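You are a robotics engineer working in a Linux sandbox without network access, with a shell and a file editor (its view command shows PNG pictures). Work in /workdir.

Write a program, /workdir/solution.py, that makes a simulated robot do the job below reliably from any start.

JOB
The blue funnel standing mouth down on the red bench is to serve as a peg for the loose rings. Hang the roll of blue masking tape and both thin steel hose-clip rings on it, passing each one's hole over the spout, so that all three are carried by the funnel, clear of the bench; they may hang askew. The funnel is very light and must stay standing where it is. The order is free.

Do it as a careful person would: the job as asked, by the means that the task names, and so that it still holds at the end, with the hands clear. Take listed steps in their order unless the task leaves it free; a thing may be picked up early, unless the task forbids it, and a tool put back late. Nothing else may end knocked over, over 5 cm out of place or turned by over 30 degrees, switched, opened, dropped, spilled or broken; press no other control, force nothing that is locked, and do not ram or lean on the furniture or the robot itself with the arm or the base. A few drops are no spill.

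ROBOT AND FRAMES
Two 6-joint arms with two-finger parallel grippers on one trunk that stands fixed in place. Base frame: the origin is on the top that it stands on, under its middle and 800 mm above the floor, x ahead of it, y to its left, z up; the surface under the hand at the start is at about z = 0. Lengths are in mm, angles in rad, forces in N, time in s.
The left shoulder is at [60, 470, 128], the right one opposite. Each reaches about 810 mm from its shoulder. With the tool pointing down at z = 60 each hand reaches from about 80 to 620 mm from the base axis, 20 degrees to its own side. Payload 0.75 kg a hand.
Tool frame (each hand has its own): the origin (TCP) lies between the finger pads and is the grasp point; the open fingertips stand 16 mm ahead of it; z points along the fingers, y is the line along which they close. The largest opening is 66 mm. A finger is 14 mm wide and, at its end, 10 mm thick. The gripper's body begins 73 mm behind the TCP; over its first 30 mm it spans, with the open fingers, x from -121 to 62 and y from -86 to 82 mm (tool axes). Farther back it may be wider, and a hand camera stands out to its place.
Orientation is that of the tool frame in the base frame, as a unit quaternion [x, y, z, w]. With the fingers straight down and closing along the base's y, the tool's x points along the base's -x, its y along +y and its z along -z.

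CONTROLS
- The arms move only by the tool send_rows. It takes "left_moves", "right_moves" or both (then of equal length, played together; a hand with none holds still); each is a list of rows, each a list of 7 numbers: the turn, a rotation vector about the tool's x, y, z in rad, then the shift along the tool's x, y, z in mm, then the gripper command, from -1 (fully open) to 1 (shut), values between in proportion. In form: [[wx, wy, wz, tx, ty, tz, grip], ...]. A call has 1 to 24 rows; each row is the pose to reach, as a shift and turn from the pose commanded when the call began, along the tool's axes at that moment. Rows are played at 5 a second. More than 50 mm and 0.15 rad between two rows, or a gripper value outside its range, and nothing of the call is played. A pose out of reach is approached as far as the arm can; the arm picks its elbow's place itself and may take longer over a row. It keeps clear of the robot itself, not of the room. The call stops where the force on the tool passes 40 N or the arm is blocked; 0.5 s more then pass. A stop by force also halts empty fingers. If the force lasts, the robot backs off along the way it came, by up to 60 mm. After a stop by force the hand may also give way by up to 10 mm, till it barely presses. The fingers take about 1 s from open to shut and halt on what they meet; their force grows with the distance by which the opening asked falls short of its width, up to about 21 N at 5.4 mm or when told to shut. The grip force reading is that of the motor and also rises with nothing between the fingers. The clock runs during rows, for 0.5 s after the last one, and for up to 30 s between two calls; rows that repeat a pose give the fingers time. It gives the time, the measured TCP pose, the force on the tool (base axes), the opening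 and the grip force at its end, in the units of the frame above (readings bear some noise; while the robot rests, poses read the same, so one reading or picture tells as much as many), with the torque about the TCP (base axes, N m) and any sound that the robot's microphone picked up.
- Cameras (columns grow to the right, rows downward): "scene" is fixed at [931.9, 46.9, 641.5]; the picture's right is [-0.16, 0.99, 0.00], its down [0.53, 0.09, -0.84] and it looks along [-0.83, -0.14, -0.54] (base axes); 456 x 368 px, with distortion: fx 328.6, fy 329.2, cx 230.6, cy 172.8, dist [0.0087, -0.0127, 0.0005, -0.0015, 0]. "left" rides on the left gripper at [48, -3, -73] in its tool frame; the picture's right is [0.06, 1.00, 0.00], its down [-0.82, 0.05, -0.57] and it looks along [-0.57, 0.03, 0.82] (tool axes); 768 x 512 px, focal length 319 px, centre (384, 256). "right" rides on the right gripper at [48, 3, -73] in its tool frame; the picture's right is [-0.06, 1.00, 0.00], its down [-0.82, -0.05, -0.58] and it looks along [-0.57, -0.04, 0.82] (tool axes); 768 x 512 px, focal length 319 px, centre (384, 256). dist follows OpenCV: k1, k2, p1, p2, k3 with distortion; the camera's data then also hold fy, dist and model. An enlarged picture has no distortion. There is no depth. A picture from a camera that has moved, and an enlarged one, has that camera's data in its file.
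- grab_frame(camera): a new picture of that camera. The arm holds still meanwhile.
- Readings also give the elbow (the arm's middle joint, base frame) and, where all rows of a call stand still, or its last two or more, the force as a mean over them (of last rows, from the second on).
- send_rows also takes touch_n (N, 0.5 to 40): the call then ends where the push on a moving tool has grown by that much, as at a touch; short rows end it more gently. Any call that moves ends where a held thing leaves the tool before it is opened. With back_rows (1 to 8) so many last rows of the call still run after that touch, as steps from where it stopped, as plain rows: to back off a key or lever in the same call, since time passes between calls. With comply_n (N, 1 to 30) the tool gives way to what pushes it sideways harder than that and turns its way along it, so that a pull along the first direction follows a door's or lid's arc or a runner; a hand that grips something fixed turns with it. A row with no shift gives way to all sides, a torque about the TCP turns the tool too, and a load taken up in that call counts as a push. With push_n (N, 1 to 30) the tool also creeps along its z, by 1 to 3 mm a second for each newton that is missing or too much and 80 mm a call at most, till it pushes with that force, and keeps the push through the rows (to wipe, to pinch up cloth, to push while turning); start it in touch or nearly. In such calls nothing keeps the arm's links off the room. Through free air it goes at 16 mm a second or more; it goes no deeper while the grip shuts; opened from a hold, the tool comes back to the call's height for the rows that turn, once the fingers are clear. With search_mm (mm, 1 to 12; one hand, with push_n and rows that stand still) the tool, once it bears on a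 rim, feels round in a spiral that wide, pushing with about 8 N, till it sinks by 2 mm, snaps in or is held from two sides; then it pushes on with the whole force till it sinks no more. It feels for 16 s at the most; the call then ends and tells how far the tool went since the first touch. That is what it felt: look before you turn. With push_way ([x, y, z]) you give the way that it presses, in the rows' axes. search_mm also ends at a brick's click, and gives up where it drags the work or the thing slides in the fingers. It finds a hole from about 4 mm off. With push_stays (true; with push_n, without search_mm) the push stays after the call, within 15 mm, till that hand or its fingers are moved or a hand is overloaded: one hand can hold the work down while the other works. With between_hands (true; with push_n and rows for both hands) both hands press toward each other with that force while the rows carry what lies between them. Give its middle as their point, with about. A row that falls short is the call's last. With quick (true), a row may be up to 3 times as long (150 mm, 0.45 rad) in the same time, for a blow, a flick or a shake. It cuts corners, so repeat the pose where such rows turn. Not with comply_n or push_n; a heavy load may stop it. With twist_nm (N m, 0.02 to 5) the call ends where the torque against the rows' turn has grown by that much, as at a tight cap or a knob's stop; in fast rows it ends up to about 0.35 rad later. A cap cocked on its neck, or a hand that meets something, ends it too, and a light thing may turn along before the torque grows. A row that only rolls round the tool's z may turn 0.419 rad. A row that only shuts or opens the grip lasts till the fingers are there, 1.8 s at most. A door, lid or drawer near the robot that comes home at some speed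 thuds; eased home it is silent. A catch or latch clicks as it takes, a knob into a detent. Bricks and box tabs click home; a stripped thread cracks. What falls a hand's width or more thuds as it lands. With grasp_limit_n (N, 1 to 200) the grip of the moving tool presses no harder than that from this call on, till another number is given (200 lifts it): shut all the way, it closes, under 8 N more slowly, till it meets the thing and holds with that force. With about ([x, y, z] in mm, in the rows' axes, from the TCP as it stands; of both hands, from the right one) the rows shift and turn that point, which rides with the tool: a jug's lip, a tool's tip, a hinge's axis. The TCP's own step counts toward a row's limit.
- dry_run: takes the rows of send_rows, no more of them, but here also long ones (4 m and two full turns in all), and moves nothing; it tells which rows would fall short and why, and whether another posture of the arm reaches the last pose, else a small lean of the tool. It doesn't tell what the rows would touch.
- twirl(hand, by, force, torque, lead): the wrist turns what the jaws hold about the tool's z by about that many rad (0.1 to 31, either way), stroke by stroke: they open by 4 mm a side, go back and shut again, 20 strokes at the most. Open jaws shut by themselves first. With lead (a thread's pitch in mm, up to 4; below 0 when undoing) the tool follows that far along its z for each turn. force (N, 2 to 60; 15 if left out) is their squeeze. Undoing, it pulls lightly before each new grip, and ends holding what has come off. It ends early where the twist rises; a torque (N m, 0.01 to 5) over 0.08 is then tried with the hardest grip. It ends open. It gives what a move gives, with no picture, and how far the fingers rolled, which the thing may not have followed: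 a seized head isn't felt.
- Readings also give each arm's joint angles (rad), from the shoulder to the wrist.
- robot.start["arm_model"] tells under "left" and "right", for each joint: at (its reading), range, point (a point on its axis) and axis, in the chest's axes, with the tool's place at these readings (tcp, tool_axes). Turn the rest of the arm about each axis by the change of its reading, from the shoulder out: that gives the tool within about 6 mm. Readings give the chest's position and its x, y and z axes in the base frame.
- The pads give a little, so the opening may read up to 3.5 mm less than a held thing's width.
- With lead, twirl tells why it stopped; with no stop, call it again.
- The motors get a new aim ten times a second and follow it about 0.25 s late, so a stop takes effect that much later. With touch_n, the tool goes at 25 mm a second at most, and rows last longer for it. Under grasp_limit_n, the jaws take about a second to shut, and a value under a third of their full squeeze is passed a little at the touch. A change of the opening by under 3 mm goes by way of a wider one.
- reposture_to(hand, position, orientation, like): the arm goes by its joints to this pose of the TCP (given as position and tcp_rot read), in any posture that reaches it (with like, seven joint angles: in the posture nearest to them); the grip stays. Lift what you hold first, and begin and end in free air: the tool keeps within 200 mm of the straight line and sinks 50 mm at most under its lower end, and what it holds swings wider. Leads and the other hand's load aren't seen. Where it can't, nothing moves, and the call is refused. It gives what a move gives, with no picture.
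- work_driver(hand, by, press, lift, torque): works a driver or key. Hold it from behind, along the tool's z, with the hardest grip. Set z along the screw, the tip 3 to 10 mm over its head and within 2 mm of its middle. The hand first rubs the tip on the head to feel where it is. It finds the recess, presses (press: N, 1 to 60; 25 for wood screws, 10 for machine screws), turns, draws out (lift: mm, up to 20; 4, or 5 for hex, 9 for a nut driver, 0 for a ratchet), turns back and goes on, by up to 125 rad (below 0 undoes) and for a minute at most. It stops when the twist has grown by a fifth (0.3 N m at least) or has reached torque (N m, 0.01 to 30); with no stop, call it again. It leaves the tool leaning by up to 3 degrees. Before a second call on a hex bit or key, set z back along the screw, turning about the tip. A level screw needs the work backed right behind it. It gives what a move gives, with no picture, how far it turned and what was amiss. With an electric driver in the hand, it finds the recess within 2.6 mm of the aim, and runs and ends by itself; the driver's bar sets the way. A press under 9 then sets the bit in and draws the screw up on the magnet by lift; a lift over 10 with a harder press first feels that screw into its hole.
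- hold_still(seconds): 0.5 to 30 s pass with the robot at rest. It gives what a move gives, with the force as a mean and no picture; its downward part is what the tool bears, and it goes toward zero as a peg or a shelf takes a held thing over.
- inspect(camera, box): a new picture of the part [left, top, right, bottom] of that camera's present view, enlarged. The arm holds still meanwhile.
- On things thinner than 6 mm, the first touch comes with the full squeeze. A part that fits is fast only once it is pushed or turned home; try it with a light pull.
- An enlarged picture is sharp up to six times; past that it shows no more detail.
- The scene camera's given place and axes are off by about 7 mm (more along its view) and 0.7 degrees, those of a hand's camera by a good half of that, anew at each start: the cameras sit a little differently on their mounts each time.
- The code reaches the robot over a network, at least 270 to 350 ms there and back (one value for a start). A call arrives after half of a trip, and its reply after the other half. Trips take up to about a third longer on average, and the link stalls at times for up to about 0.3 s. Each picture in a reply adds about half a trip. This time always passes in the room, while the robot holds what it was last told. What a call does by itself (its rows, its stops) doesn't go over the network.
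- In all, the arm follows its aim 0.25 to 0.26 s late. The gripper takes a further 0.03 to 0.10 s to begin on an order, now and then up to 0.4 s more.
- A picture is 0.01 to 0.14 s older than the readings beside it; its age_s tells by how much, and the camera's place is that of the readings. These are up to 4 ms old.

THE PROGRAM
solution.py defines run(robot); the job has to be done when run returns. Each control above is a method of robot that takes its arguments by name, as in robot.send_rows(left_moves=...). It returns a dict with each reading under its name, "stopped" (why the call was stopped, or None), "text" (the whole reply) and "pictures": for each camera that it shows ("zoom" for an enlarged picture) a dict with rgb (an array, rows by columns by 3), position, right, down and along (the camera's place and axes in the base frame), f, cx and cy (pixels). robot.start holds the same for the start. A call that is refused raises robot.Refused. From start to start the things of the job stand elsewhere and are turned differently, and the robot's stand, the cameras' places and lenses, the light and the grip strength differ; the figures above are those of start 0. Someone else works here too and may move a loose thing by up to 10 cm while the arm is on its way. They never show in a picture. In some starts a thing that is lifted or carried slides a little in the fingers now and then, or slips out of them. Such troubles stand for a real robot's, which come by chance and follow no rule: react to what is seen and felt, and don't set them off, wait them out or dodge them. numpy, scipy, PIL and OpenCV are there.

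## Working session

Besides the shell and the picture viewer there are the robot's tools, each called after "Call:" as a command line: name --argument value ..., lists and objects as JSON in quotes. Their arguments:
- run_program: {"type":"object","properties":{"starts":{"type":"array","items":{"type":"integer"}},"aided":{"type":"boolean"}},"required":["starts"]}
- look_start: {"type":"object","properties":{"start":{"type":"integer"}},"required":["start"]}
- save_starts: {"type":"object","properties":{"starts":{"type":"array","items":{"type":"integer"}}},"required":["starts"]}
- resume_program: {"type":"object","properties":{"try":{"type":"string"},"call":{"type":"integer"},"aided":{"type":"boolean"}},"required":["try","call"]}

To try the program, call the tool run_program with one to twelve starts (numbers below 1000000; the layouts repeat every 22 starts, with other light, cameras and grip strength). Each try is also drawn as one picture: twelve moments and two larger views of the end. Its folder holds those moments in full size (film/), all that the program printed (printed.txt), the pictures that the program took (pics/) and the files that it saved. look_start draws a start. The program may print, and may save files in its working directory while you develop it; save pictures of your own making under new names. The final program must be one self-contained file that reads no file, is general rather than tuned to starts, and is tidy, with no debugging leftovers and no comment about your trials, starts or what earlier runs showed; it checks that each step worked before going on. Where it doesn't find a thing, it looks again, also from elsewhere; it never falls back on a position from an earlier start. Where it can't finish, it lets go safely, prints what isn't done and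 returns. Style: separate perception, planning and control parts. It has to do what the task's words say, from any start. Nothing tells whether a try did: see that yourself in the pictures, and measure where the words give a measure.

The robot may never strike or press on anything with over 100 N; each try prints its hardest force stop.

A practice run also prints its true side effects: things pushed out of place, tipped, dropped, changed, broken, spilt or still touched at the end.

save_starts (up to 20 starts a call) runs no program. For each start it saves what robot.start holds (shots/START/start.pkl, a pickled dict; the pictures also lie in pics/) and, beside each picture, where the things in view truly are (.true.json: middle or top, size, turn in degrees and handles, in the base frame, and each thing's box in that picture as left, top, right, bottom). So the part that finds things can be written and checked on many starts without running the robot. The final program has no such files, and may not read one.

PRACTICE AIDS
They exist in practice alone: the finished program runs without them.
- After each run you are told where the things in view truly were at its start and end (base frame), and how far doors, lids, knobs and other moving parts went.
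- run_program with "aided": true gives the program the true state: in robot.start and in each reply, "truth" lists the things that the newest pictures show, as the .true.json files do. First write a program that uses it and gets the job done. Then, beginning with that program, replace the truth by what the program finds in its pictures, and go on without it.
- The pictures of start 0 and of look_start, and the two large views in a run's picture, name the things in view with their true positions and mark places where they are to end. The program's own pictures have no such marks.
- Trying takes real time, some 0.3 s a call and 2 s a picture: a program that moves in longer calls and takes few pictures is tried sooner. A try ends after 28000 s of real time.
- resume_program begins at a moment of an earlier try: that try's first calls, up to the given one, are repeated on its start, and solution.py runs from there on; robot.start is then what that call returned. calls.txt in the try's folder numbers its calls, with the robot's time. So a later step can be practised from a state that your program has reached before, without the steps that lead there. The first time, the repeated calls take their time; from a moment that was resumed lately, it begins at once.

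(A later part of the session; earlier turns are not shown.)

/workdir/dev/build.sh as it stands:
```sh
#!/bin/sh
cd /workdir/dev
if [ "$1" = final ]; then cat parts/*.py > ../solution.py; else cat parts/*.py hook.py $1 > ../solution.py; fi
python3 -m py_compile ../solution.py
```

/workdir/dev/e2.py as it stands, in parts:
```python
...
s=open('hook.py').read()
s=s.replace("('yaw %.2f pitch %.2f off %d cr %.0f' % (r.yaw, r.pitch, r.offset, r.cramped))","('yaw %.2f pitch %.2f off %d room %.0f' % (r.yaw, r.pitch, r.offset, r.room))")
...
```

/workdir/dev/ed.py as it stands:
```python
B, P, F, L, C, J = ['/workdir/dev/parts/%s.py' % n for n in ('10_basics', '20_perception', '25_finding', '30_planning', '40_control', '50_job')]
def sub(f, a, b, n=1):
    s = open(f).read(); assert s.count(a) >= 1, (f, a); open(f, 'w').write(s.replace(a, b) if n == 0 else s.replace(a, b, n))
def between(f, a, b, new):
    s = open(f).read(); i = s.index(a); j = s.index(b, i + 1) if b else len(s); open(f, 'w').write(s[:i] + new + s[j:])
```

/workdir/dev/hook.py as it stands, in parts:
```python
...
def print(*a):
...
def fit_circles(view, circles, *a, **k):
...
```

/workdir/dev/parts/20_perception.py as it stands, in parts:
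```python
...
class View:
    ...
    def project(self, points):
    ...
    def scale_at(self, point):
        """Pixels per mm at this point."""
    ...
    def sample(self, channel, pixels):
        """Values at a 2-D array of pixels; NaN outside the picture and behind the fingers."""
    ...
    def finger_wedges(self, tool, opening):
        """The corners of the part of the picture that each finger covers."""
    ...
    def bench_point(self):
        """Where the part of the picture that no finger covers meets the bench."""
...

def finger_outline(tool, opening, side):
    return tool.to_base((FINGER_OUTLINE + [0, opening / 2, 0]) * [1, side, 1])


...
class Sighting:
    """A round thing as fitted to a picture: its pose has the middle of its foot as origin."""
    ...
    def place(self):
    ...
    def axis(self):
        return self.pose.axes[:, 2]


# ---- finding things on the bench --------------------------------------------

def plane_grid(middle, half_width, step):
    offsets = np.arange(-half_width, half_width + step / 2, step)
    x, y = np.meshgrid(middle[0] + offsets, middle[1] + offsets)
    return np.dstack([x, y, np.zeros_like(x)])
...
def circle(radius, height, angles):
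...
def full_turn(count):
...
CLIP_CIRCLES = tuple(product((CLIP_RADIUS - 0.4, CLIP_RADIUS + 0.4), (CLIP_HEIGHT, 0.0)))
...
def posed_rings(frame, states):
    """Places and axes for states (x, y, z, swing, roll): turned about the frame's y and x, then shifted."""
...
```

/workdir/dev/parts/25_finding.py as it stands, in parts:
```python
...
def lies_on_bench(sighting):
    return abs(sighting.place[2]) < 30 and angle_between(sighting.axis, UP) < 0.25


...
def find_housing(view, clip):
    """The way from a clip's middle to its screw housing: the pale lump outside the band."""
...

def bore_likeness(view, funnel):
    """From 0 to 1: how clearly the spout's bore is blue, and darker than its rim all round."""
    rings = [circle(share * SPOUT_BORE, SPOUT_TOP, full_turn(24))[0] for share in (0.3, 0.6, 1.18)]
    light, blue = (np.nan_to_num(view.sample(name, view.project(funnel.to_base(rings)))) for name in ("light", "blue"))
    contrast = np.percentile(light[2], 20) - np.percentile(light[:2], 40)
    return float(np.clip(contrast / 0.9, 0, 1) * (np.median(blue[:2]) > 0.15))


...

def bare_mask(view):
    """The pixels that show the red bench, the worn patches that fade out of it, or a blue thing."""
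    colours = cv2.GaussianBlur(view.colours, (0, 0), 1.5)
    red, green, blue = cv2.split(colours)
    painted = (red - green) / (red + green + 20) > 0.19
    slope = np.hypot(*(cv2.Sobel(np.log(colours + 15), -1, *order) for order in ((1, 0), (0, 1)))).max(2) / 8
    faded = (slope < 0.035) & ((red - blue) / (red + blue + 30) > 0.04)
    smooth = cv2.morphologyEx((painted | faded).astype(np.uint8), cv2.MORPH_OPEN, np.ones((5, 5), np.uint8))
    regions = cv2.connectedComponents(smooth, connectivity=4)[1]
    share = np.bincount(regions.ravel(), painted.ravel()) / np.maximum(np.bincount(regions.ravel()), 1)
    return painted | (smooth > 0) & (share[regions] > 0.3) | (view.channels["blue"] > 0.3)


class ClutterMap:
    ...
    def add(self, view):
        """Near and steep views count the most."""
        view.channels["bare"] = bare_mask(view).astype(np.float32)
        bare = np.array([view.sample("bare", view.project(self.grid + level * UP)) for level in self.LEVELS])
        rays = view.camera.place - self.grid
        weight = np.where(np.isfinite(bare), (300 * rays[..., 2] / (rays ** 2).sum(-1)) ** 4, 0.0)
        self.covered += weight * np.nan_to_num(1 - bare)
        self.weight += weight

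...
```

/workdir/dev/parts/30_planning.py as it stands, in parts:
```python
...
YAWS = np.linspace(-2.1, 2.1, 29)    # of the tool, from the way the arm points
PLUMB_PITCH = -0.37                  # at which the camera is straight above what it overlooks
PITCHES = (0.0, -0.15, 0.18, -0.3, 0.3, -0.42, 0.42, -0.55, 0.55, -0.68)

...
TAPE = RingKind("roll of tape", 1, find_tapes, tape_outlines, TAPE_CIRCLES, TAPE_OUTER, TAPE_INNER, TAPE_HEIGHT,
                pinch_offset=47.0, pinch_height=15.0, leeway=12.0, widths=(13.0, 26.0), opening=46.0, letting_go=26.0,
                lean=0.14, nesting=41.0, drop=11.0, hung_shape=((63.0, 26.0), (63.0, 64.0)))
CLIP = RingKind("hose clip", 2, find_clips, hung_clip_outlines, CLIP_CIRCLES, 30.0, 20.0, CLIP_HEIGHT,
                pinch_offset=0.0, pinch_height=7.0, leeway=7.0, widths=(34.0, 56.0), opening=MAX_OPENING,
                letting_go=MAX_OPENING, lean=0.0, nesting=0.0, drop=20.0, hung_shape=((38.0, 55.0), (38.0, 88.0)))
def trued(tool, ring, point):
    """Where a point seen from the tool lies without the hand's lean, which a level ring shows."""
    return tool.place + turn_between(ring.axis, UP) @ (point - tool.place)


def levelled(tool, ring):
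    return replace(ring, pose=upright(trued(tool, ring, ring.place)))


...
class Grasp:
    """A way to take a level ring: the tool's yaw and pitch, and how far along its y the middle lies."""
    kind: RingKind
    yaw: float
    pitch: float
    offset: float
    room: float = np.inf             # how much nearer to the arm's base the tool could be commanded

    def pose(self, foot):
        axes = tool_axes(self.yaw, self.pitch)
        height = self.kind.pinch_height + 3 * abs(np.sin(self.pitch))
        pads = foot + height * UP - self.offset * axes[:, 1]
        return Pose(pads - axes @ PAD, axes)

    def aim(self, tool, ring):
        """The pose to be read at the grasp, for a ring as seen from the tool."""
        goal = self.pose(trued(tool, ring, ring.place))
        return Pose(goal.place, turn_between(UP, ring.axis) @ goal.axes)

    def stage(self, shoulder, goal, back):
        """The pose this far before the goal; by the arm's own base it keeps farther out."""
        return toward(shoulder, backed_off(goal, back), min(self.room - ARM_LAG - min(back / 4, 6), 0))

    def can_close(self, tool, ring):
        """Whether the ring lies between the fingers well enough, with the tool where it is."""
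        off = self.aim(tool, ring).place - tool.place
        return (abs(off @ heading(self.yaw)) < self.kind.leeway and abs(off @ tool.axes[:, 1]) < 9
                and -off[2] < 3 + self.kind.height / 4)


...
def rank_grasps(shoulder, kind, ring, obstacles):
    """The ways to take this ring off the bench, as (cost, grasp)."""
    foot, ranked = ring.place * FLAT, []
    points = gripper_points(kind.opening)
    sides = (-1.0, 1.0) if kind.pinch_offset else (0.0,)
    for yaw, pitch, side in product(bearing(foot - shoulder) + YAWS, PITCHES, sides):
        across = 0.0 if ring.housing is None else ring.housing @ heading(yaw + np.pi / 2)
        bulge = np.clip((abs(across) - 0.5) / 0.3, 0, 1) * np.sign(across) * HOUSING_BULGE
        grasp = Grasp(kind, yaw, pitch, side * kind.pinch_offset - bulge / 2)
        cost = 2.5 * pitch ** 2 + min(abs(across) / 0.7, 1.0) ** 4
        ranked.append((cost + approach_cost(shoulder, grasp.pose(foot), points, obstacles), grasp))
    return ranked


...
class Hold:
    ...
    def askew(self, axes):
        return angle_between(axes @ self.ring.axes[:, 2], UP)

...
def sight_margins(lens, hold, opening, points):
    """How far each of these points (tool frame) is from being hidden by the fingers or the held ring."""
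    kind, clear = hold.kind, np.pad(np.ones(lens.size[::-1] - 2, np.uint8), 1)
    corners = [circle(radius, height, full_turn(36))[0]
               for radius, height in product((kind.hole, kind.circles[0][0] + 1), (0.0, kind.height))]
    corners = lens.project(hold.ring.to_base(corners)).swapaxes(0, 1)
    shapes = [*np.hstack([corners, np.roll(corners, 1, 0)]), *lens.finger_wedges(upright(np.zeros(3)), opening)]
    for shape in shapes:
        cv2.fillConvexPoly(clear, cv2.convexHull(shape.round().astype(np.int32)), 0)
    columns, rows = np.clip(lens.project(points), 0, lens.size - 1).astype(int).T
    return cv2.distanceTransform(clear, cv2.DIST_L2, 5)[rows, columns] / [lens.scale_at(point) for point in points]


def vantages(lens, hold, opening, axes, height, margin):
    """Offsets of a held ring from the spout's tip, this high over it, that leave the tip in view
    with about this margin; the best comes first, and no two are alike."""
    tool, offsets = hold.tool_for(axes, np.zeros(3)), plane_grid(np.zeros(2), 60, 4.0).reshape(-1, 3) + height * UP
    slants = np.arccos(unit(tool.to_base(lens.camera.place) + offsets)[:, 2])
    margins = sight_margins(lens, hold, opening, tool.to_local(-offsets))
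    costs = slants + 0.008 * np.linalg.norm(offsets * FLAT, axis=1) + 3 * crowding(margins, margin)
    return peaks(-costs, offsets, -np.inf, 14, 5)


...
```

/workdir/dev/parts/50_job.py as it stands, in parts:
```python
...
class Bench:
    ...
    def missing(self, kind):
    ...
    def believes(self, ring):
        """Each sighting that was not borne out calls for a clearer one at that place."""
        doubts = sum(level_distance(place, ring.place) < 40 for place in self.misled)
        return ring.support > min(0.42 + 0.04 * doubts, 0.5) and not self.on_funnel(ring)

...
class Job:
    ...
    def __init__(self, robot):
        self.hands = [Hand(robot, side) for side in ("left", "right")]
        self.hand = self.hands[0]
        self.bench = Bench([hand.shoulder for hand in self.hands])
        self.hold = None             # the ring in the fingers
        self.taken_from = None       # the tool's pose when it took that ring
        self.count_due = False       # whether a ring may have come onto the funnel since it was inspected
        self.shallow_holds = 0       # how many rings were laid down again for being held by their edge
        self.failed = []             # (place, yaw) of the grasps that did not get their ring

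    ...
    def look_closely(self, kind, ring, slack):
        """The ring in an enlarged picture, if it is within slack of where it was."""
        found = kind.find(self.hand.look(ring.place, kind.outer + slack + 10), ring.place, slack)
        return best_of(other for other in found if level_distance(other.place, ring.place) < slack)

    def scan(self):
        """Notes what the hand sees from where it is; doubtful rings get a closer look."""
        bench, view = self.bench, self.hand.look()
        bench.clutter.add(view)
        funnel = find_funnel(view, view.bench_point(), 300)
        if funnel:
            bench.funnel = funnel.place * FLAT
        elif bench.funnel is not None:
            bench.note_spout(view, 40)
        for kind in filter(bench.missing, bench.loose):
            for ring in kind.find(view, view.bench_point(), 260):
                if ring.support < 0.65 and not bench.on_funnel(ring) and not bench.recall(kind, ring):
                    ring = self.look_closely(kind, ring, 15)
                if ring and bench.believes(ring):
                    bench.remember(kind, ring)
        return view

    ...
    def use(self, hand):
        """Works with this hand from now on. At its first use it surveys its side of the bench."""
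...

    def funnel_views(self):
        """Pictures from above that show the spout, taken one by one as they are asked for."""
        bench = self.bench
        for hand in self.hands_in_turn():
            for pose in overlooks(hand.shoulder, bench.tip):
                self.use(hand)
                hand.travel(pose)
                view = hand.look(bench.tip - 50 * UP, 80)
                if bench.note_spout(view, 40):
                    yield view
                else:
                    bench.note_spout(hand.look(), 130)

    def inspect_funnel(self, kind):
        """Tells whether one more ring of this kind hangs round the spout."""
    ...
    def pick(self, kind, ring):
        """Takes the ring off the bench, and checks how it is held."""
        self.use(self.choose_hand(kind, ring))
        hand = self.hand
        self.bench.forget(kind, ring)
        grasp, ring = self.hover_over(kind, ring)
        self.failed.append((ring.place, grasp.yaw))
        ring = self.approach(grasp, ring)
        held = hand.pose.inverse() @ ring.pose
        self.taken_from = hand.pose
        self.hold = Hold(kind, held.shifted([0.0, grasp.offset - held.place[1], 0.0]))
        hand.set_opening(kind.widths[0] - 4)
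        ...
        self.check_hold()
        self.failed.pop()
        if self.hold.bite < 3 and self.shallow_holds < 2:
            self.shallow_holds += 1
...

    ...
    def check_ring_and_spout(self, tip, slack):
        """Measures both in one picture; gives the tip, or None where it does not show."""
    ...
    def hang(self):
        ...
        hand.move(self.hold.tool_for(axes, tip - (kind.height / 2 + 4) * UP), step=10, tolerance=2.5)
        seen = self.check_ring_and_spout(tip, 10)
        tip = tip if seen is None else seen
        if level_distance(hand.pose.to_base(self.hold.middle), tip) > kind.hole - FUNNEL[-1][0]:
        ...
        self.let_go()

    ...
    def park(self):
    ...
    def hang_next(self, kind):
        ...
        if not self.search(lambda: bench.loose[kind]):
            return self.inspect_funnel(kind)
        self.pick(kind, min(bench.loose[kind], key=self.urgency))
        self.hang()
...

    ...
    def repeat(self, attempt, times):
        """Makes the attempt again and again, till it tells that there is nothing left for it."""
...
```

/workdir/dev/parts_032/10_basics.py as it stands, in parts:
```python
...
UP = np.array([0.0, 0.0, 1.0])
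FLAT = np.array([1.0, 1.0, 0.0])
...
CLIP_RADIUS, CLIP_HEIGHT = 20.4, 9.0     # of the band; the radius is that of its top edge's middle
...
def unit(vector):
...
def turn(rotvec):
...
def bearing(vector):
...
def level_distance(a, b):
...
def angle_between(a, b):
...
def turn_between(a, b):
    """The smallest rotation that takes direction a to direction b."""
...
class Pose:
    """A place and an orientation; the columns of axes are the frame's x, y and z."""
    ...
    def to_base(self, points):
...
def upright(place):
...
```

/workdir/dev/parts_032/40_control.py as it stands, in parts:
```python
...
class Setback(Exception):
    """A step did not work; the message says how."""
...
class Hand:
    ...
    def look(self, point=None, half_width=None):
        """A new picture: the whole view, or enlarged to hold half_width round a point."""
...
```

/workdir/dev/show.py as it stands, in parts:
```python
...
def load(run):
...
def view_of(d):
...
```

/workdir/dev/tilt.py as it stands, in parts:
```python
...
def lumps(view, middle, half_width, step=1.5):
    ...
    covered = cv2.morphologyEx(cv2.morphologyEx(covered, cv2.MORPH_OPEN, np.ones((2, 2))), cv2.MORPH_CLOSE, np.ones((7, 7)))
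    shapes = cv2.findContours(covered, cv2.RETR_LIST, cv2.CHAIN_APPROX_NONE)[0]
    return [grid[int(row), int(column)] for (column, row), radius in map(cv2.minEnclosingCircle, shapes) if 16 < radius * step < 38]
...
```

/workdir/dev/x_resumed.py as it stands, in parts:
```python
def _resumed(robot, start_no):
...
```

```bash
cd /workdir/dev; cat > /tmp/e.py <<'E'
from ed import *
sub(P,'''        return self.pose.axes[:, 2]

''','''        return self.pose.axes[:, 2]

    @property
    def tilted(self):
        """Whether it leans more than the hand's own error can make it seem to."""
        return angle_between(self.axis, UP) > 0.25

''')
sub(P,'''def finger_outline(''','''def ring_facets(view, ring, radii, height):
    """The corners, in the picture, of short pieces of a ring."""
    corners = [circle(radius, level, full_turn(36))[0] for radius, level in product(radii, (0.0, height))]
    corners = view.project(ring.to_base(corners)).swapaxes(0, 1)
    return np.hstack([corners, np.roll(corners, 1, 0)])


def distance_from(view, shapes):
    """Per pixel, how many pixels away the nearest of these convex shapes is."""
    clear = np.ones(view.size[::-1], np.uint8)
    for shape in shapes:
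        cv2.fillConvexPoly(clear, cv2.convexHull(shape.round().astype(np.int32)), 0)
    return cv2.distanceTransform(clear, cv2.DIST_L2, 5)


def finger_outline(''')
between(L,"    kind, clear = hold.kind, np.pad(","def vantages(",'''    kind, pixels = hold.kind, np.clip(lens.project(points), 0, lens.size - 1).astype(int)
    shapes = [*ring_facets(lens, hold.ring, (kind.hole, kind.circles[0][0] + 1), kind.height),
              *lens.finger_wedges(upright(np.zeros(3)), opening)]
    margins = np.c_[distance_from(lens, shapes)[pixels[:, 1], pixels[:, 0]], pixels, lens.size - 1 - pixels]
    return margins.min(1) / [lens.scale_at(point) for point in points]


''')
sub(F,"angle_between(sighting.axis, UP) < 0.25","not sighting.tilted")
sub(F,'''def bare_mask(view):
    """The pixels that show the red bench, the worn patches that fade out of it, or a blue thing."""''','''def mark_bare(view):
    """Adds a channel for what shows the red bench, the worn patches that fade out of it, or a blue thing."""''')
sub(F,'''    return painted | (smooth > 0) & (share[regions] > 0.3) | (view.channels["blue"] > 0.3)
''','''    bare = painted | (smooth > 0) & (share[regions] > 0.3) | (view.channels["blue"] > 0.3)
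    view.channels["bare"] = bare.astype(np.float32)
''')
sub(F,'''        view.channels["bare"] = bare_mask(view).astype(np.float32)
''','''        mark_bare(view)
''')
sub(F,'''def bore_likeness(''','''def small_lumps(view, middle, half_width, step=1.5):
    """Places at the height of middle where something about as long as a clip has bare bench all round."""
    grid = plane_grid(middle, half_width + 45, step) + middle[2] * UP
    covered = (np.nan_to_num(view.sample("bare", view.project(grid))) < 0.5).astype(np.uint8)
    covered = cv2.morphologyEx(covered, cv2.MORPH_OPEN, np.ones((2, 2)))
    covered = cv2.morphologyEx(covered, cv2.MORPH_CLOSE, np.ones((5, 5)))
    circles = map(cv2.minEnclosingCircle, cv2.findContours(covered, cv2.RETR_EXTERNAL, cv2.CHAIN_APPROX_NONE)[0])
    return [grid[int(row), int(column)] for (column, row), radius in circles if 16 < radius * step < 38]


def fit_tilted_clip(view, place):
    """The clip, on its edge or leaning, that fits best with its middle near this place. Its support
    is how much more of the bench is hidden where its band should be than round about."""
    frame, band = Pose(place, turn([np.pi / 2, 0, 0])), circle(CLIP_RADIUS, CLIP_HEIGHT / 2, full_turn(36))[0]
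    turns = np.array(list(product(full_turn(20), (0.1, -0.3, -0.7, -1.1))))
    shifts = plane_grid(np.zeros(2), 12, 3.0).reshape(-1, 3) @ frame.axes @ Rotation.from_euler("YX", turns).as_matrix()
    states = np.hstack([np.vstack(shifts) - CLIP_HEIGHT / 2 * UP, np.repeat(turns, shifts.shape[1], 0)])

    def penalty(others):
        places, axes = posed_rings(frame, others)
        bare = view.sample("bare", view.project(places[:, None] + band @ axes.swapaxes(1, 2)))
        return 0.3 * np.nan_to_num(bare, nan=0.5).mean(1)

    clip = fit_circles(view, CLIP_CIRCLES, frame, states, penalty, coarse=True).pose
    away = distance_from(view, ring_facets(view, clip, [CLIP_RADIUS], CLIP_HEIGHT)) / view.scale_at(place)
    around, within = ((view.channels["bare"] * zone).sum() / max((view.channels["free"] * zone).sum(), 1)
                      for zone in ((away > 2.5) & (away < 14), away == 0))
    return Sighting(clip, around - within, find_housing(view, clip))


def find_tilted_clips(view, middle, half_width):
    """Only those that the camera sees through, since any short rod looks like a clip seen edge-on."""
    mark_bare(view)
    middle = middle * FLAT + np.clip(middle[2], 15, 35) * UP
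    clips = (fit_tilted_clip(view, place) for place in small_lumps(view, middle, half_width) or [middle])
    return [clip for clip in clips if clip.support > 0.45 and abs(clip.axis @ unit(clip.place - view.camera.place)) > 0.2]


def bore_likeness(''')
sub(F,"RETR_EXTERNAL","RETR_LIST")
sub(L,'''    return tool.place + turn_between(ring.axis, UP) @ (point - tool.place)
''','''    return point if ring.tilted else tool.place + turn_between(ring.axis, UP) @ (point - tool.place)
''')
sub(L,"    return replace(ring, pose=upright(","    return ring if ring.tilted else replace(ring, pose=upright(")
sub(L,'''"""A way to take a level ring:''','''"""A way to take a ring:''')
sub(L,'''        goal = self.pose(trued(tool, ring, ring.place))
''','''        if ring.tilted:
            return self.pose(self.kind.middle(ring.pose) - TILTED_REACH * UP)
        goal = self.pose(trued(tool, ring, ring.place))
''')
sub(L,'''PITCHES = (''','''TILTED_PITCH = 0.45                  # at which it sees through a ring that stands on its edge
TILTED_REACH = 12.0                  # such a ring is taken like a level one with its foot this far under its middle
PITCHES = (''')
sub(L,'''    """The ways to take this ring off the bench, as (cost, grasp)."""''','''    """The ways to take this ring off the bench, as (cost, grasp); a tilted one by its level diameter."""''')
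sub(L,'''    for yaw, pitch, side in product(bearing(foot - shoulder) + YAWS, PITCHES, sides):''','''    yaws = bearing(ring.axis) + np.array([0.0, np.pi]) if ring.tilted else bearing(foot - shoulder) + YAWS
    for yaw, pitch, side in product(yaws, PITCHES, sides):''')
sub(L,"cost = 2.5 * pitch ** 2 + min(","cost = 2.5 * (pitch - TILTED_PITCH * ring.tilted) ** 2 + min(")
sub(L,"        return angle_between(axes @ self.ring.axes[:, 2], UP)","        return float(np.arccos(min(abs(axes[2] @ self.ring.axes[:, 2]), 1.0)))")
sub(J,"        found = kind.find(self.hand.look(","        find = find_tilted_clips if ring.tilted else kind.find\n        found = find(self.hand.look(")
sub(J,'''        for kind in filter(bench.missing, bench.loose):
            for ring in kind.find(view, view.bench_point(), 260):''','''        for kind, find in (finder for finder in self.finders if bench.missing(finder[0])):
            for ring in find(view, view.bench_point(), 260):''')
sub(J,'''        self.hold = None             # the ring in the fingers
''','''        self.finders = [(kind, kind.find) for kind in (TAPE, CLIP)]
        self.hold = None             # the ring in the fingers
''')
sub(J,'''            return self.inspect_funnel(kind)
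''','''            return self.inspect_funnel(kind) or self.widen_search(kind)
''')
sub(J,'''    def funnel_views(self):''','''    def widen_search(self, kind):
        """From now on, looks also for clips that do not lie flat; tells whether that is new."""
        new = kind is CLIP and (CLIP, find_tilted_clips) not in self.finders
        if new:
            self.finders.append((CLIP, find_tilted_clips))
        return new

    def funnel_views(self):''')
sub(J,'''        if self.hold.bite < 3''','''        if ring.tilted:
            raise Setback(f"the {kind.name} has to be laid flat first")
        if self.hold.bite < 3''')
E
PYTHONPATH=. python3 /tmp/e.py; sed -i 's/^find_funnel, find_held, find_spout = .*/&\nfind_tilted_clips = _finder("tilted", find_tilted_clips)/' hook.py; awk 'length>120{print FILENAME": "FNR": "length": "$0}' parts/*.py; cat > t41.py <<'E'
from show import *
D=load('033_start71'); C=np.array([130,-92,19.])
for i in range(44,92):
    v=view_of(D[i])
    if v.focal[0]>330: continue
    t=time.time(); S=find_tilted_clips(v,v.bench_point(),260)
    if S: print(i,round(time.time()-t,1),[('T' if level_distance(s.place,C)<50 else 'f',s.place.astype(int).tolist(),round(float(s.support),2),int(np.degrees(angle_between(s.axis,UP))),int(np.degrees(bearing(s.axis))),s.housing if s.housing is None else s.housing.round(1).tolist()) for s in S])
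E
python3 t41.py; cat /tmp/t38.out
```

```text
parts/25_finding.py: 86: 122:     return [clip for clip in clips if clip.support > 0.45 and abs(clip.axis @ unit(clip.place - view.camera.place)) > 0.2]
51 8.7 [('f', [408, 88, 11], 0.47, 40, 156, [-0.4, 0.7, -0.6])]
```

```bash
cd /workdir/dev; cat > t42.py <<'E'
from show import *
D=load('033_start71'); C=np.array([130,-92,19.])
for i in (44,56,57,58,63,70,74,75,77,91):
    v=view_of(D[i]); mark_bare(v)
    L=small_lumps(v,v.bench_point()+15*UP,260)
    S=[fit_tilted_clip(v,p) for p in L if level_distance(p,C)<60]
    print(i,len(L),[(s.place.astype(int).tolist(),round(float(s.support),2),int(np.degrees(angle_between(s.axis,UP))),int(np.degrees(bearing(s.axis))),round(float(s.axis@unit(s.place-v.camera.place)),2)) for s in S])
E
python3 t42.py; cat /tmp/t38.out; pgrep -f t38
```

```text
44 2 [([100, -76, 18], 0.74, 77, 161, -0.0)]
56 3 [([137, -87, 16], 0.96, 93, 152, -0.01)]
57 2 [([126, -85, 9], 0.67, 94, 161, 0.0)]
58 3 [([118, -83, 8], 0.72, 73, -17, -0.02)]
63 6 [([124, -66, 9], 0.55, 94, -30, -0.01)]
70 3 [([120, -93, 5], 0.71, 64, -9, -0.02)]
74 0 []
75 2 [([102, -59, 20], 0.81, 79, 160, -0.0)]
77 1 [([97, -63, 19], 0.87, 78, 159, -0.02)]
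91 3 [([98, -64, 21], 0.82, 95, 152, -0.02)]
8344
8346
8349
8350
```

```bash
cd /workdir/dev; cat > /tmp/e.py <<'E'
from ed import *
sub(F,"turns = np.array(list(product(full_turn(20), (0.1, -0.3, -0.7, -1.1))))","turns = np.array(list(product(np.linspace(-0.1, np.pi + 0.1, 22), (-0.1, 0.1))))")
E
PYTHONPATH=. python3 /tmp/e.py; python3 t42.py; cat /tmp/t38.out
```

```text
44 2 [([98, -62, 13], 0.89, 92, -23, -0.2)]
56 3 [([129, -83, 16], 0.96, 86, -27, -0.02)]
57 2 [([118, -79, 12], 0.66, 85, -17, -0.03)]
58 3 [([125, -79, 13], 0.77, 91, -25, 0.32)]
63 6 [([124, -67, 17], 0.71, 94, -30, -0.0)]
70 3 [([128, -84, 16], 0.75, 88, -28, 0.51)]
74 0 []
75 2 [([98, -48, 16], 0.88, 92, -24, -0.18)]
77 1 [([89, -61, 17], 0.9, 95, -17, -0.06)]
91 3 [([91, -59, 16], 0.82, 85, -27, -0.01)]
```

```bash
cd /workdir/dev; cat > /tmp/e.py <<'E'
from ed import *
between(F,'def find_tilted_clips(','def bore_likeness(','''def find_standing_clips(view, middle, half_width):
    mark_bare(view)
    middle = middle * FLAT + np.clip(middle[2], 15, 35) * UP
    clips = (fit_standing_clip(view, place) for place in small_lumps(view, middle, half_width) or [middle])
    return [clip for clip in clips if clip.support > 0.55]


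''')
sub(F,'fit_tilted_clip','fit_standing_clip',0)
sub(F,'"""The clip, on its edge or leaning, that fits best','"""The clip on its edge that fits best')
sub(J,'find_tilted_clips','find_standing_clips',0)
sub(J,"looks also for clips that do not lie flat;","looks also for clips that have come to rest on their edge;")
sub(J,"        return ring.support > min(0.42 + 0.04 * doubts, 0.5) and not","        least = 0.6 + 0.2 * doubts if ring.tilted else min(0.42 + 0.04 * doubts, 0.5)\n        return ring.support > least and not")
sub(L,'TILTED_','STANDING_',0)
sub(L,'''STANDING_PITCH = 0.45                  #''','''STANDING_PITCH = 0.45                #''')
sub(L,'''STANDING_REACH = 12.0                  #''','''STANDING_REACH = 12.0                #''')
sub('/workdir/dev/hook.py','find_tilted_clips','find_standing_clips',0)
E
PYTHONPATH=. python3 /tmp/e.py; cat /tmp/t38.out; cat x_resumed.py; grep -n "#11[6-9]\|#12[01] " ../runs/033_start71/log.txt | cut -c1-100; sed -n '116,123p' ../runs/033_start71/calls.txt | cut -c1-150; cat > t43.py <<'E'
from show import *
from multiprocessing import Pool
def one(run):
    D=load(run); out=[]; n=0
    for i,d in enumerate(D[:24]):
        v=view_of(d)
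        if v.focal[0]>330 or d['w']<60 or d['p'][2]<200: continue
        n+=1
        out+=[(i,s.place.astype(int).tolist(),round(float(s.support),2)) for s in find_standing_clips(v,v.bench_point(),260) if s.support>0.6]
    return run,n,out
for r in Pool(2).imap(one,['033_start%d'%k for k in range(66,78)]): print(*r)
E
python3 t43.py; cat /tmp/t38.out
```

```text
024_start11 25 clip 0.33 0.36 jump [-0.8  0.1  0.3] vs old 6.9 1
030_start48 32 clip 0.36 0.37 jump [ 3.4  0.1 -0. ] vs old 0.1 1
030_start56 32 clip 0.38 0.39 jump [ 0.3 -0.1  3.1] vs old 0.1 0
030_start63 22 tape 0.21 0.3 jump [-1.5  0.1 13.2] vs old 0.5 1
030_start63 70 clip 0.37 0.4 jump [-3.6 -0.2  4.1] vs old 0.1 1
030_start64 30 tape 0.23 0.27 jump [-0.3  0.1  5. ] vs old 0.3 0
030_start64 60 clip 0.3 0.28 jump [-0.3  0.   0.4] vs old 14.8 5
031_start45 53 clip 0.3 0.32 jump [0.  0.1 0. ] vs old 2.8 5
031_start50 29 clip 0.32 0.31 jump [-0. -0. -0.] vs old 16.7 7
031_start53 39 tape 0.19 0.23 jump [-0.2  0.5  6. ] vs old 0.4 0
031_start53 41 tape 0.21 0.24 jump [0.5 0.2 5.4] vs old 0.2 0
032_start58 41 clip 0.3 0.34 jump [-3.5 -3.8  2.3] vs old 0.4 2
033_start67 52 clip 0.3 0.31 jump [-0.1  0.   0.4] vs old 3.3 6
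033_start68 30 tape 0.22 0.25 jump [-1.  -0.1  4.5] vs old 0.0 0
033_start70 53 clip 0.32 0.3 jump [-0. -0. -0.] vs old 11.6 7
033_start72 18 tape 0.21 0.24 jump [-0.8  0.3  5.6] vs old 0.5 1
033_start75 35 clip 0.33 0.37 jump [ 5.7 -0.2 -0.2] vs old 0.4 0
033_start77 34 clip 0.35 0.35 jump [ 0.1 -0.2 -0.2] vs old 15.9 9
033_start77 35 clip 0.3 0.26 jump [ 1.  -0.  -0.7] vs old 18.7 11
033_start77 347 clip 0.32 0.33 jump [ 0.1  0.  -0.1] vs old 5.4 12

def _resumed(robot, start_no):
    first = _pickle.load(open('/workdir/shots/%d/start.pkl' % start_no, 'rb'))
    now = robot.start
    robot.start = first
    job = Job(robot)
    for hand in job.hands:
        hand.read(now); hand.command = hand.pose; hand.command_known = False
    return job

289:  #117 rows r n=24 d=[  44.9 -249.7 -124.5] t=242.1 p=[  94.7 -124.4  176.3] w=30.2 F=[-0.  3.  
294:  #118 rows r n=3 d=[0. 0. 0.] t=243.9 p=[  94.7 -124.5  175.4] w=65.9 F=[-0. -2.  1.] 
295:  #119 rows r n=2 d=[ 0.  0. -0.] t=245.2 p=[  94.7 -124.6  175.2] w=65.9 F=[-1. -3.  1.] 
297:  #120 rows r n=3 d=[  2.7  -2.  -33.3] t=246.6 p=[  95.  -125.4  194.1] w=65.9 F=[ -1.  -0. -10
300:  #121 look 44 
116 239.7 s dry_run
117 242.1 s send_rows
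118 243.9 s send_rows
119 245.2 s send_rows
120 246.6 s send_rows
121 246.9 s grab_frame
122 249.5 s send_rows
123 250.5 s reposture_to
033_start66 7 []
033_start67 7 [(8, [288, -412, 16], 0.78), (9, [235, 467, 15], 0.62)]
033_start68 8 [(4, [26, -98, 13], 0.68), (5, [204, 84, 13], 0.69), (5, [199, 26, 15], 0.87), (7, [416, 95, 14], 0.62)]
033_start69 7 []
033_start70 10 []
033_start71 6 [(1, [262, 210, 12], 0.62), (3, [206, 48, 14], 0.72), (5, [124, -113, 13], 0.66)]
033_start72 6 [(1, [295, 281, 11], 0.62)]
033_start73 6 [(2, [308, 250, 12], 0.66), (5, [230, 35, 16], 0.84)]
033_start74 6 [(1, [224, 220, 13], 0.62), (3, [99, 245, 13], 0.61), (4, [194, 54, 11], 0.67), (5, [181, 98, 16], 0.76)]
033_start75 7 [(1, [184, 381, 16], 0.7), (5, [293, -374, 15], 0.78)]
033_start76 6 [(7, [283, -411, 16], 0.76)]
033_start77 6 []
024_start11 25 clip 0.33 0.36 jump [-0.8  0.1  0.3] vs old 6.9 1
030_start48 32 clip 0.36 0.37 jump [ 3.4  0.1 -0. ] vs old 0.1 1
030_start56 32 clip 0.38 0.39 jump [ 0.3 -0.1  3.1] vs old 0.1 0
030_start63 22 tape 0.21 0.3 jump [-1.5  0.1 13.2] vs old 0.5 1
030_start63 70 clip 0.37 0.4 jump [-3.6 -0.2  4.1] vs old 0.1 1
030_start64 30 tape 0.23 0.27 jump [-0.3  0.1  5. ] vs old 0.3 0
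030_start64 60 clip 0.3 0.28 jump [-0.3  0.   0.4] vs old 14.8 5
031_start45 53 clip 0.3 0.32 jump [0.  0.1 0. ] vs old 2.8 5
031_start50 29 clip 0.32 0.31 jump [-0. -0. -0.] vs old 16.7 7
031_start53 39 tape 0.19 0.23 jump [-0.2  0.5  6. ] vs old 0.4 0
031_start53 41 tape 0.21 0.24 jump [0.5 0.2 5.4] vs old 0.2 0
032_start58 41 clip 0.3 0.34 jump [-3.5 -3.8  2.3] vs old 0.4 2
033_start67 52 clip 0.3 0.31 jump [-0.1  0.   0.4] vs old 3.3 6
033_start68 30 tape 0.22 0.25 jump [-1.  -0.1  4.5] vs old 0.0 0
033_start70 53 clip 0.32 0.3 jump [-0. -0. -0.] vs old 11.6 7
033_start72 18 tape 0.21 0.24 jump [-0.8  0.3  5.6] vs old 0.5 1
033_start75 35 clip 0.33 0.37 jump [ 5.7 -0.2 -0.2] vs old 0.4 0
033_start77 34 clip 0.35 0.35 jump [ 0.1 -0.2 -0.2] vs old 15.9 9
033_start77 35 clip 0.3 0.26 jump [ 1.  -0.  -0.7] vs old 18.7 11
033_start77 347 clip 0.32 0.33 jump [ 0.1  0.  -0.1] vs old 5.4 12
```

```bash
cd /workdir/dev; cat > /tmp/e.py <<'E'
from ed import *
sub(J,'''        seen = self.check_ring_and_spout(tip, 10)
''','''        if hand.pressing:
            raise Setback(f"the {kind.name} meets something on its way over the spout")
        seen = self.check_ring_and_spout(tip, 10)
''')
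E
PYTHONPATH=. python3 /tmp/e.py; cat x_resumed.py > x_stand71.py; cat >> x_stand71.py <<'E'
def _exp(robot):
    job = _resumed(robot, 71); bench = job.bench
    job.hand = job.hands[1]
    bench.funnel = np.array([215., 85., 0.]); bench.hung = {TAPE: 1, CLIP: 1}
    job.use(job.hand); job.widen_search(CLIP)
    job.repeat(partial(job.hang_next, CLIP), 5)
    job.park(); print(bench.hung.values())
_run = _exp
E
./build.sh x_stand71.py
```

```text
(no output)
```

Call:
save_starts --starts '[71]'

```text
shots/71: start.pkl, pics/000_scene.true.json, pics/000_right.true.json, pics/000_left.true.json
```

Call:
resume_program --try "033_start71" --call 120 --aided true

```text
start 71: the program ran to its end; ended at 437 s after 76 calls; force stops 0; side effects: none; picture: runs/035_start71/film.png
truly, at the start (base frame, mm): masking tape middle [270.0, 250.0, 13.0], turned -90.0 degrees; funnel middle [223.0, 82.0, 63.0], turned -30.0 degrees; hose clip middle [119.0, -126.0, 6.0], turned -137.0 degrees; hose clip middle [86.0, 186.0, 6.0], turned -95.0 degrees; spray button middle [441.0, 523.0, 214.0], slid to -0.0 (shut 0.0, open 3.0); C-clamp screw middle [278.0, -477.0, 13.0], turned to 0.0 degrees (shut 0.0, open 16920.0); tin of brake grease middle [515.0, -430.0, 15.0], turned -80.0 degrees; pink shop rag middle [404.0, -605.0, 14.0]; caliper guide pin middle [435.0, -329.0, 7.0], turned -99.0 degrees; C-clamp foot middle [274.0, -371.0, 13.0], slid to 0.0 (shut 0.0, open 118.0); measuring jug middle [605.0, -525.0, 73.0], turned -20.0 degrees; blue C-clamp middle [307.0, -318.0, 13.0], turned -88.0 degrees; black worn brake pad middle [195.0, -480.0, 5.0], turned -97.0 degrees; brake fluid bottle middle [650.0, -385.0, 112.0], turned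 -82.0 degrees; brake cleaner can middle [441.0, 523.0, 103.0], turned -160.0 degrees; old dirty brake caliper bleed screw middle [333.0, 402.0, 39.0], turned to 0.0 degrees (shut 0.0, open 90.0)
truly, at the end (base frame, mm): masking tape middle [215.0, 91.0, 45.0], turned -90.0 degrees; funnel middle [222.0, 84.0, 63.0], turned -30.0 degrees; hose clip middle [220.0, 91.0, 75.0], turned 96.0 degrees; hose clip middle [213.0, 97.0, 65.0], turned -160.0 degrees; spray button middle [441.0, 523.0, 214.0], slid to -0.0 (shut 0.0, open 3.0); brake cleaner can middle [441.0, 523.0, 103.0], turned -160.0 degrees; old dirty brake caliper piston middle [263.0, 429.0, 37.0], slid to 8.4 (shut 0.0, open 16.0); old dirty brake caliper middle [264.0, 429.0, 36.0], turned -94.0 degrees; clean new outer brake pad middle [442.0, 407.0, 41.0], turned -110.0 degrees; C-clamp foot middle [274.0, -371.0, 13.0], slid to 0.0 (shut 0.0, open 118.0); clean new inner brake pad middle [486.0, 391.0, 41.0], turned -110.0 degrees; blue C-clamp middle [307.0, -318.0, 13.0], turned -88.0 degrees; C-clamp screw middle [278.0, -477.0, 13.0], turned to 0.0 degrees (shut 0.0, open 16920.0); red charger clamp middle [643.0, 352.0, 235.0], turned 25.0 degrees; grey-brown brake caliper middle [504.0, 384.0, 36.0], turned -110.0 degrees; caliper guide pin middle [435.0, -329.0, 7.0], turned -99.0 degrees
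truly, parts that move: spray button slides from 0 (shut) to 3 (open) mm: -0 at the start, -0 to -0 on the way, -0 at the end; C-clamp screw turns from 0 (shut) to 16920 (open) degrees: 0 at the start, 0 to 0 on the way, 0 at the end; C-clamp foot slides from 0 (shut) to 118 (open) mm: 0 at the start, 0 to 0 on the way, 0 at the end; old dirty brake caliper bleed screw turns from 0 (shut) to 90 (open) degrees: 0 at the start, 0 to 0 on the way, 0 at the end; old dirty brake caliper piston slides from 0 (shut) to 16 (open) mm: 8.4 at the start, 8.4 to 8.4 on the way, 8.4 at the end; old dirty brake caliper left sleeve slides from 0 (shut) to 58 (open) mm: 0 at the start, 0 to 0 on the way, 0 at the end; old rusty brake caliper piston slides from 0 (shut) to 16 (open) mm: 8.4 at the start, 8.4 to 8.4 on the way, 8.4 at the end; black clamp lever turns from 0 (shut) to 24 (open) degrees: -0 at the start, -0 to -0 on the way, -0 at the end
dict_values([1, 2])
```

```bash
cd /workdir; ls runs | tail -5; wc -l runs/035_start71/log.txt; head -c 6000 runs/035_start71/log.txt; cat dev/x_stand71.py
```

```text
033_start74
033_start75
033_start76
033_start77
035_start71
180 runs/035_start71/log.txt
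      truth funnel [222.  80.  63.] t0
      truth masking tape [215.  88.  45.] t5
      truth hose clip [ 132. -172.    6.] t0 [209.  93.  66.] t17
> survey 
  #1 rows r n=2 d=[  1.8  -1.1 -21.6] t=245.0 p=[  95.4 -126.5  211.3] w=65.9 F=[  0.  -0. -10.] 
     err [ 0.5  0.2 11.3] [ 1.4 -0.  -0.3]
  #2 reposture [  95.4 -126.5  211.3] [  95.4 -126.4  211.4] None
  #3 rows r n=24 d=[211.5 169.2 -16.1] t=251.7 p=[ 269.4 -332.4  221.2] w=65.9 F=[ 5.  5. -1.] 
  #4 rows r n=14 d=[ 69.2 -46.    3.4] t=255.4 p=[ 272.5 -414.8  235.9] w=65.9 F=[9. 3. 1.] 
     err [-0.7  1.1 -4.1] [-0.1  0.8  0.4]
  #5 look 0 
     fit clip s=0.90 at [ 138.  -158.1   11.6] tilt [-2.8 -7.2] | in tool [-54.2 281.8 227.4] [31.8 -6.2]
  #6 rows r n=12 d=[ 33.7 130.9  28.7] t=260.8 p=[ 196.4 -297.8  227.5] w=65.9 F=[8. 8. 3.] 
     err [-0.4  0.2 -2.5] [-0.4  0.3 -0.4]
  #7 look 1 
  #8 rows r n=10 d=[ 29.2 113.6   9.7] t=265.5 p=[  89.1 -248.7  231.6] w=65.9 F=[ 4. 13.  2.] 
     err [2.6 3.2 1.6] [ 0.7 -0.1 -0.2]
  #9 look 2 
     fit clip s=0.83 at [ 100.2 -146.     0.5] tilt [ 5.8 -8.5] | in tool [-199.9    0.9  155.5] [33.2 -6.8]
  #10 rows r n=8 d=[-58.4 -30.5 -67.3] t=270.6 p=[ 127.5 -178.5  268.8] w=65.9 F=[ -3. -12.  -7.] 
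     err [ 1.8 -0.9 -1.2] [-0.4 -0.2  0.1]
  #11 look 3 
     fit clip s=0.76 at [ 109.4 -142.2    3.5] tilt [-4.2 -7.7] | in tool [-59.3  26.1 260.4] [14.3  2.2]
  #12 rows r n=17 d=[-61.4 -73.   -6.3] t=277.4 p=[ 209.5 -131.7  268.2] w=65.9 F=[-3. -7. -3.] 
     err [-1.6  0.9 -1.8] [-0.4 -0.1 -0. ]
  #13 look 4 
     fit spout at [196.5 128.4 125.9] | in tool [-77.6 253.2 133.5]
     fit clip s=0.48 at [ 121.6 -145.7    0.8] tilt [-0.3 -5. ] | in tool [ 61.7  14.1 274.4] [ 7.4 -5.1]
  #14 rows r n=16 d=[-44.8 122.5  34. ] t=284.2 p=[215.   -4.4 228.3] w=65.9 F=[ -5. -16.  -5.] 
     err [ 0.5  0.9 -1.7] [ 0.1 -0.  -0.4]
  #15 look 5 
     fit spout at [199.2 121.6 120.1] | in tool [-83.5  55.  133.2]
     fit clip s=0.47 at [191.1 156.9  20.4] tilt [-0.3  0. ] | in tool [-88.4  73.8 237.5] [-14.3   0.4]
     fit clip s=0.43 at [205.7 182.4  -6.3] tilt [-6.2 -4.4] | in tool [-109.6   68.2  270.5] [-8.2  4.5]
     fit clip s=0.30 at [510.4 309.2  -1. ] tilt [ 2.7 -7.9] | in tool [-322.  -179.5  319.6] [-7.7 -5.1]
  #16 look 6 zoom
     fit clip s=0.41 at [206.  183.3  -7.9] tilt [-7.4 -5. ] | in tool [-108.3   67.5  273. ] [-7.5  5.5]
     fit clip s=0.48 at [191.1 157.   20.1] tilt [-1.  -0.5] | in tool [-86.7  73.3 238.4] [-13.7   0.8]
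  #17 look 7 zoom
< survey  cpu 14.8
> pick hose clip 
> choose_grasp hose clip 
< choose_grasp yaw 3.13 pitch -0.30 off 5 room 16 cpu 0.5
  #19 rows r n=24 d=[181.5  60.9 -21. ] t=297.6 p=[ 101.  -150.   197.9] w=65.9 F=[ 0. 16.  3.] 
  #20 rows r n=6 d=[-26.3   2.8  83. ] t=299.6 p=[  98.8 -153.4  121.7] w=65.9 F=[0. 1. 7.] 
     err [-1.1 -0.9 -1. ] [-0.2  0.2 -0.1]
  #21 look 8 
  #22 look 9 zoom
     fit clip s=0.90 at [ 103.6 -159.5   -3.7] tilt [ 0.6 -2.6] | in tool [-31.5   4.3 120.8] [17.3  2.9]
> choose_grasp hose clip 
< choose_grasp yaw 2.92 pitch -0.15 off 5 room 16 cpu 0.5
  #24 rows r n=5 d=[ -9.9   8.3 -10.1] t=304.1 p=[  85.4 -161.5  118.8] w=65.9 F=[-1. 12. -2.] 
     err [-1.7 -0.8 -4.9] [-0.8 -0.1  0.1]
  #25 look 10 zoom
     fit clip s=0.89 at [ 106.4 -156.1   -0.7] tilt [-1.9 -5.7] | in tool [  3.3  -7.6 121.2] [6.8 4.4]
  #26 rows r n=7 d=[-3.6  7.9 68.3] t=307.5 p=[  91.1 -166.9   61.5] w=65.9 F=[0. 2. 7.] 
     err [-0.3 -1.7  0.8] [-0.2  0.1  0.1]
  #27 look 11 zoom
     fit clip s=0.89 at [ 109.1 -160.5   -0.7] tilt [ 0.5 -5.3] | in tool [ 5.8 -5.  64.4] [10.6 -0.5]
  #28 rows r n=4 d=[ 6.7 -3.9 25.8] t=310.2 p=[ 102.7 -163.3   38. ] w=65.9 F=[-1.  3.  7.] 
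     err [-1.  -1.6 -0.7] [-0.3 -0.2  0.1]
  #29 look 12 zoom
     fit clip s=0.89 at [ 111.9 -161.2    0.1] tilt [ 0.5 -5.8] | in tool [ 4.  -1.8 38.9] [8.9 0.8]
  #30 rows r n=4 d=[ 4.2 -1.8 22.2] t=313.2 p=[ 108.4 -161.5   17. ] w=65.9 F=[-4.  2. 26.] 
     err [-0.9 -2.3 -1. ] [-0.4  0.1  0.2]
  #31 look 13 zoom
     fit clip s=0.91 at [ 113.8 -162.6    0.1] tilt [ 0.7 -5.7] | in tool [ 3.5  0.5 17.4] [8.5 0.5]
     can_close off -2.0 -4.4 1.3
     can_close off -2.0 -4.4 1.3
  #32 rows r n=2 d=[ 0.2 -0.2 -2. ] t=315.7 p=[ 108.4 -161.6   17.1] w=65.9 F=[-5.  1. 19.] 
  #33 rows r n=2 d=[ 0.2 -0.2 -2. ] t=317.0 p=[ 108.4 -161.6   17.2] w=65.9 F=[-3.  1. 10.] 
  #34 rows r n=3 d=[0. 0. 0.] t=318.7 p=[ 109.4 -163.1   16.8] w=48.9 F=[-2. -6.  5.] 
      truth hose clip [ 131. -174.    6.] t0 [209.  93.  66.] t17
  #35 rows r n=7 d=[ -0.7  -2.6 -41.9] t=321.1 p=[ 105.3 -166.7   46.3] w=49.1 F=[  2.  -1. -11.] 
      truth hose clip [ 128. -178.   36.] t1 [209.  93.  66.] t17
     err [ 0.6 -1.6 -5.1] [-0.8 -0.  -0.2]
  #36 look 14 zoom
     fit held s=0.39 at [ 109.  -168.7   29.2] tilt [ 2.9 -4.7] | in tool [ 1.9  1.8 17.5] [10.5 -0. ]
< pick  cpu 7.4
> carry_to_spout
  #37 dry right hand would fall short: row 5, 6, 7 (row 5: the arm is stretched; short by 41.0 mm and 4.433 rad; another posture of the arm 
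  #39 rows r n=24 d=[  36.1 -311.7 -108.5] t=330.0 p=[191.5 123.3 194.6] w=49.1 F=[ -9. -31. -12.] 
      truth hose clip [203. 112. 177.] t27 [209.  93.  66.] t17
  #40 rows r n=3 d=[-1.7 -0.3 -7.6] t=331.4 p=[191.9 125.2 180.4] w=49.1 F=[ 8. 33.  8.] 
      truth hose clip [204. 114. 163.] t26 [209.  93.  66.] t17
     err [ -1.1  -0.5 -12.2] [-1.6  0.3  0.1]
  #41 look 15 
     fit held s=0.44 at [189.3 129.6 163.5] tilt [  2.5 -30.3] | in tool [ 2.1  1.6 17.5] [10.5 -0. ]
     fit spout at [203.8 103.2 126.1] | in tool [ 41.2 -11.3  42.2]
< carry_to_spout  cpu 2.7
> close_in  
  #42 rows r n=6 d=[ -0.8 -14.   -6. ] t=336.2 p=[206.8 125.2 185.8] w=49.1 F=[10. 35.  9.] 
      truth hose clip [218. 114. 168.] t27 [209.  93.  66.] t17
     err [  1.2  -0.1 -12.4] [-1.3  0.2 -0.3]
  #43 rows r n=3 d=[ 6.9  1.3 15.2] t=337.6 p=[204.6 124.3 168.7] w=49.1 F=[ 9. 32.  8.] 
      truth hose clip [216. 114. 151.] t27 [209.  93.  66.] t17
     err [-1.  -1.  -4.5] [-0.5  0.6  0.
def _resumed(robot, start_no):
    first = _pickle.load(open('/workdir/shots/%d/start.pkl' % start_no, 'rb'))
    now = robot.start
    robot.start = first
    job = Job(robot)
    for hand in job.hands:
        hand.read(now); hand.command = hand.pose; hand.command_known = False
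    return job

def _exp(robot):
    job = _resumed(robot, 71); bench = job.bench
    job.hand = job.hands[1]
    bench.funnel = np.array([215., 85., 0.]); bench.hung = {TAPE: 1, CLIP: 1}
    job.use(job.hand); job.widen_search(CLIP)
    job.repeat(partial(job.hang_next, CLIP), 5)
    job.park(); print(bench.hung.values())
_run = _exp
```

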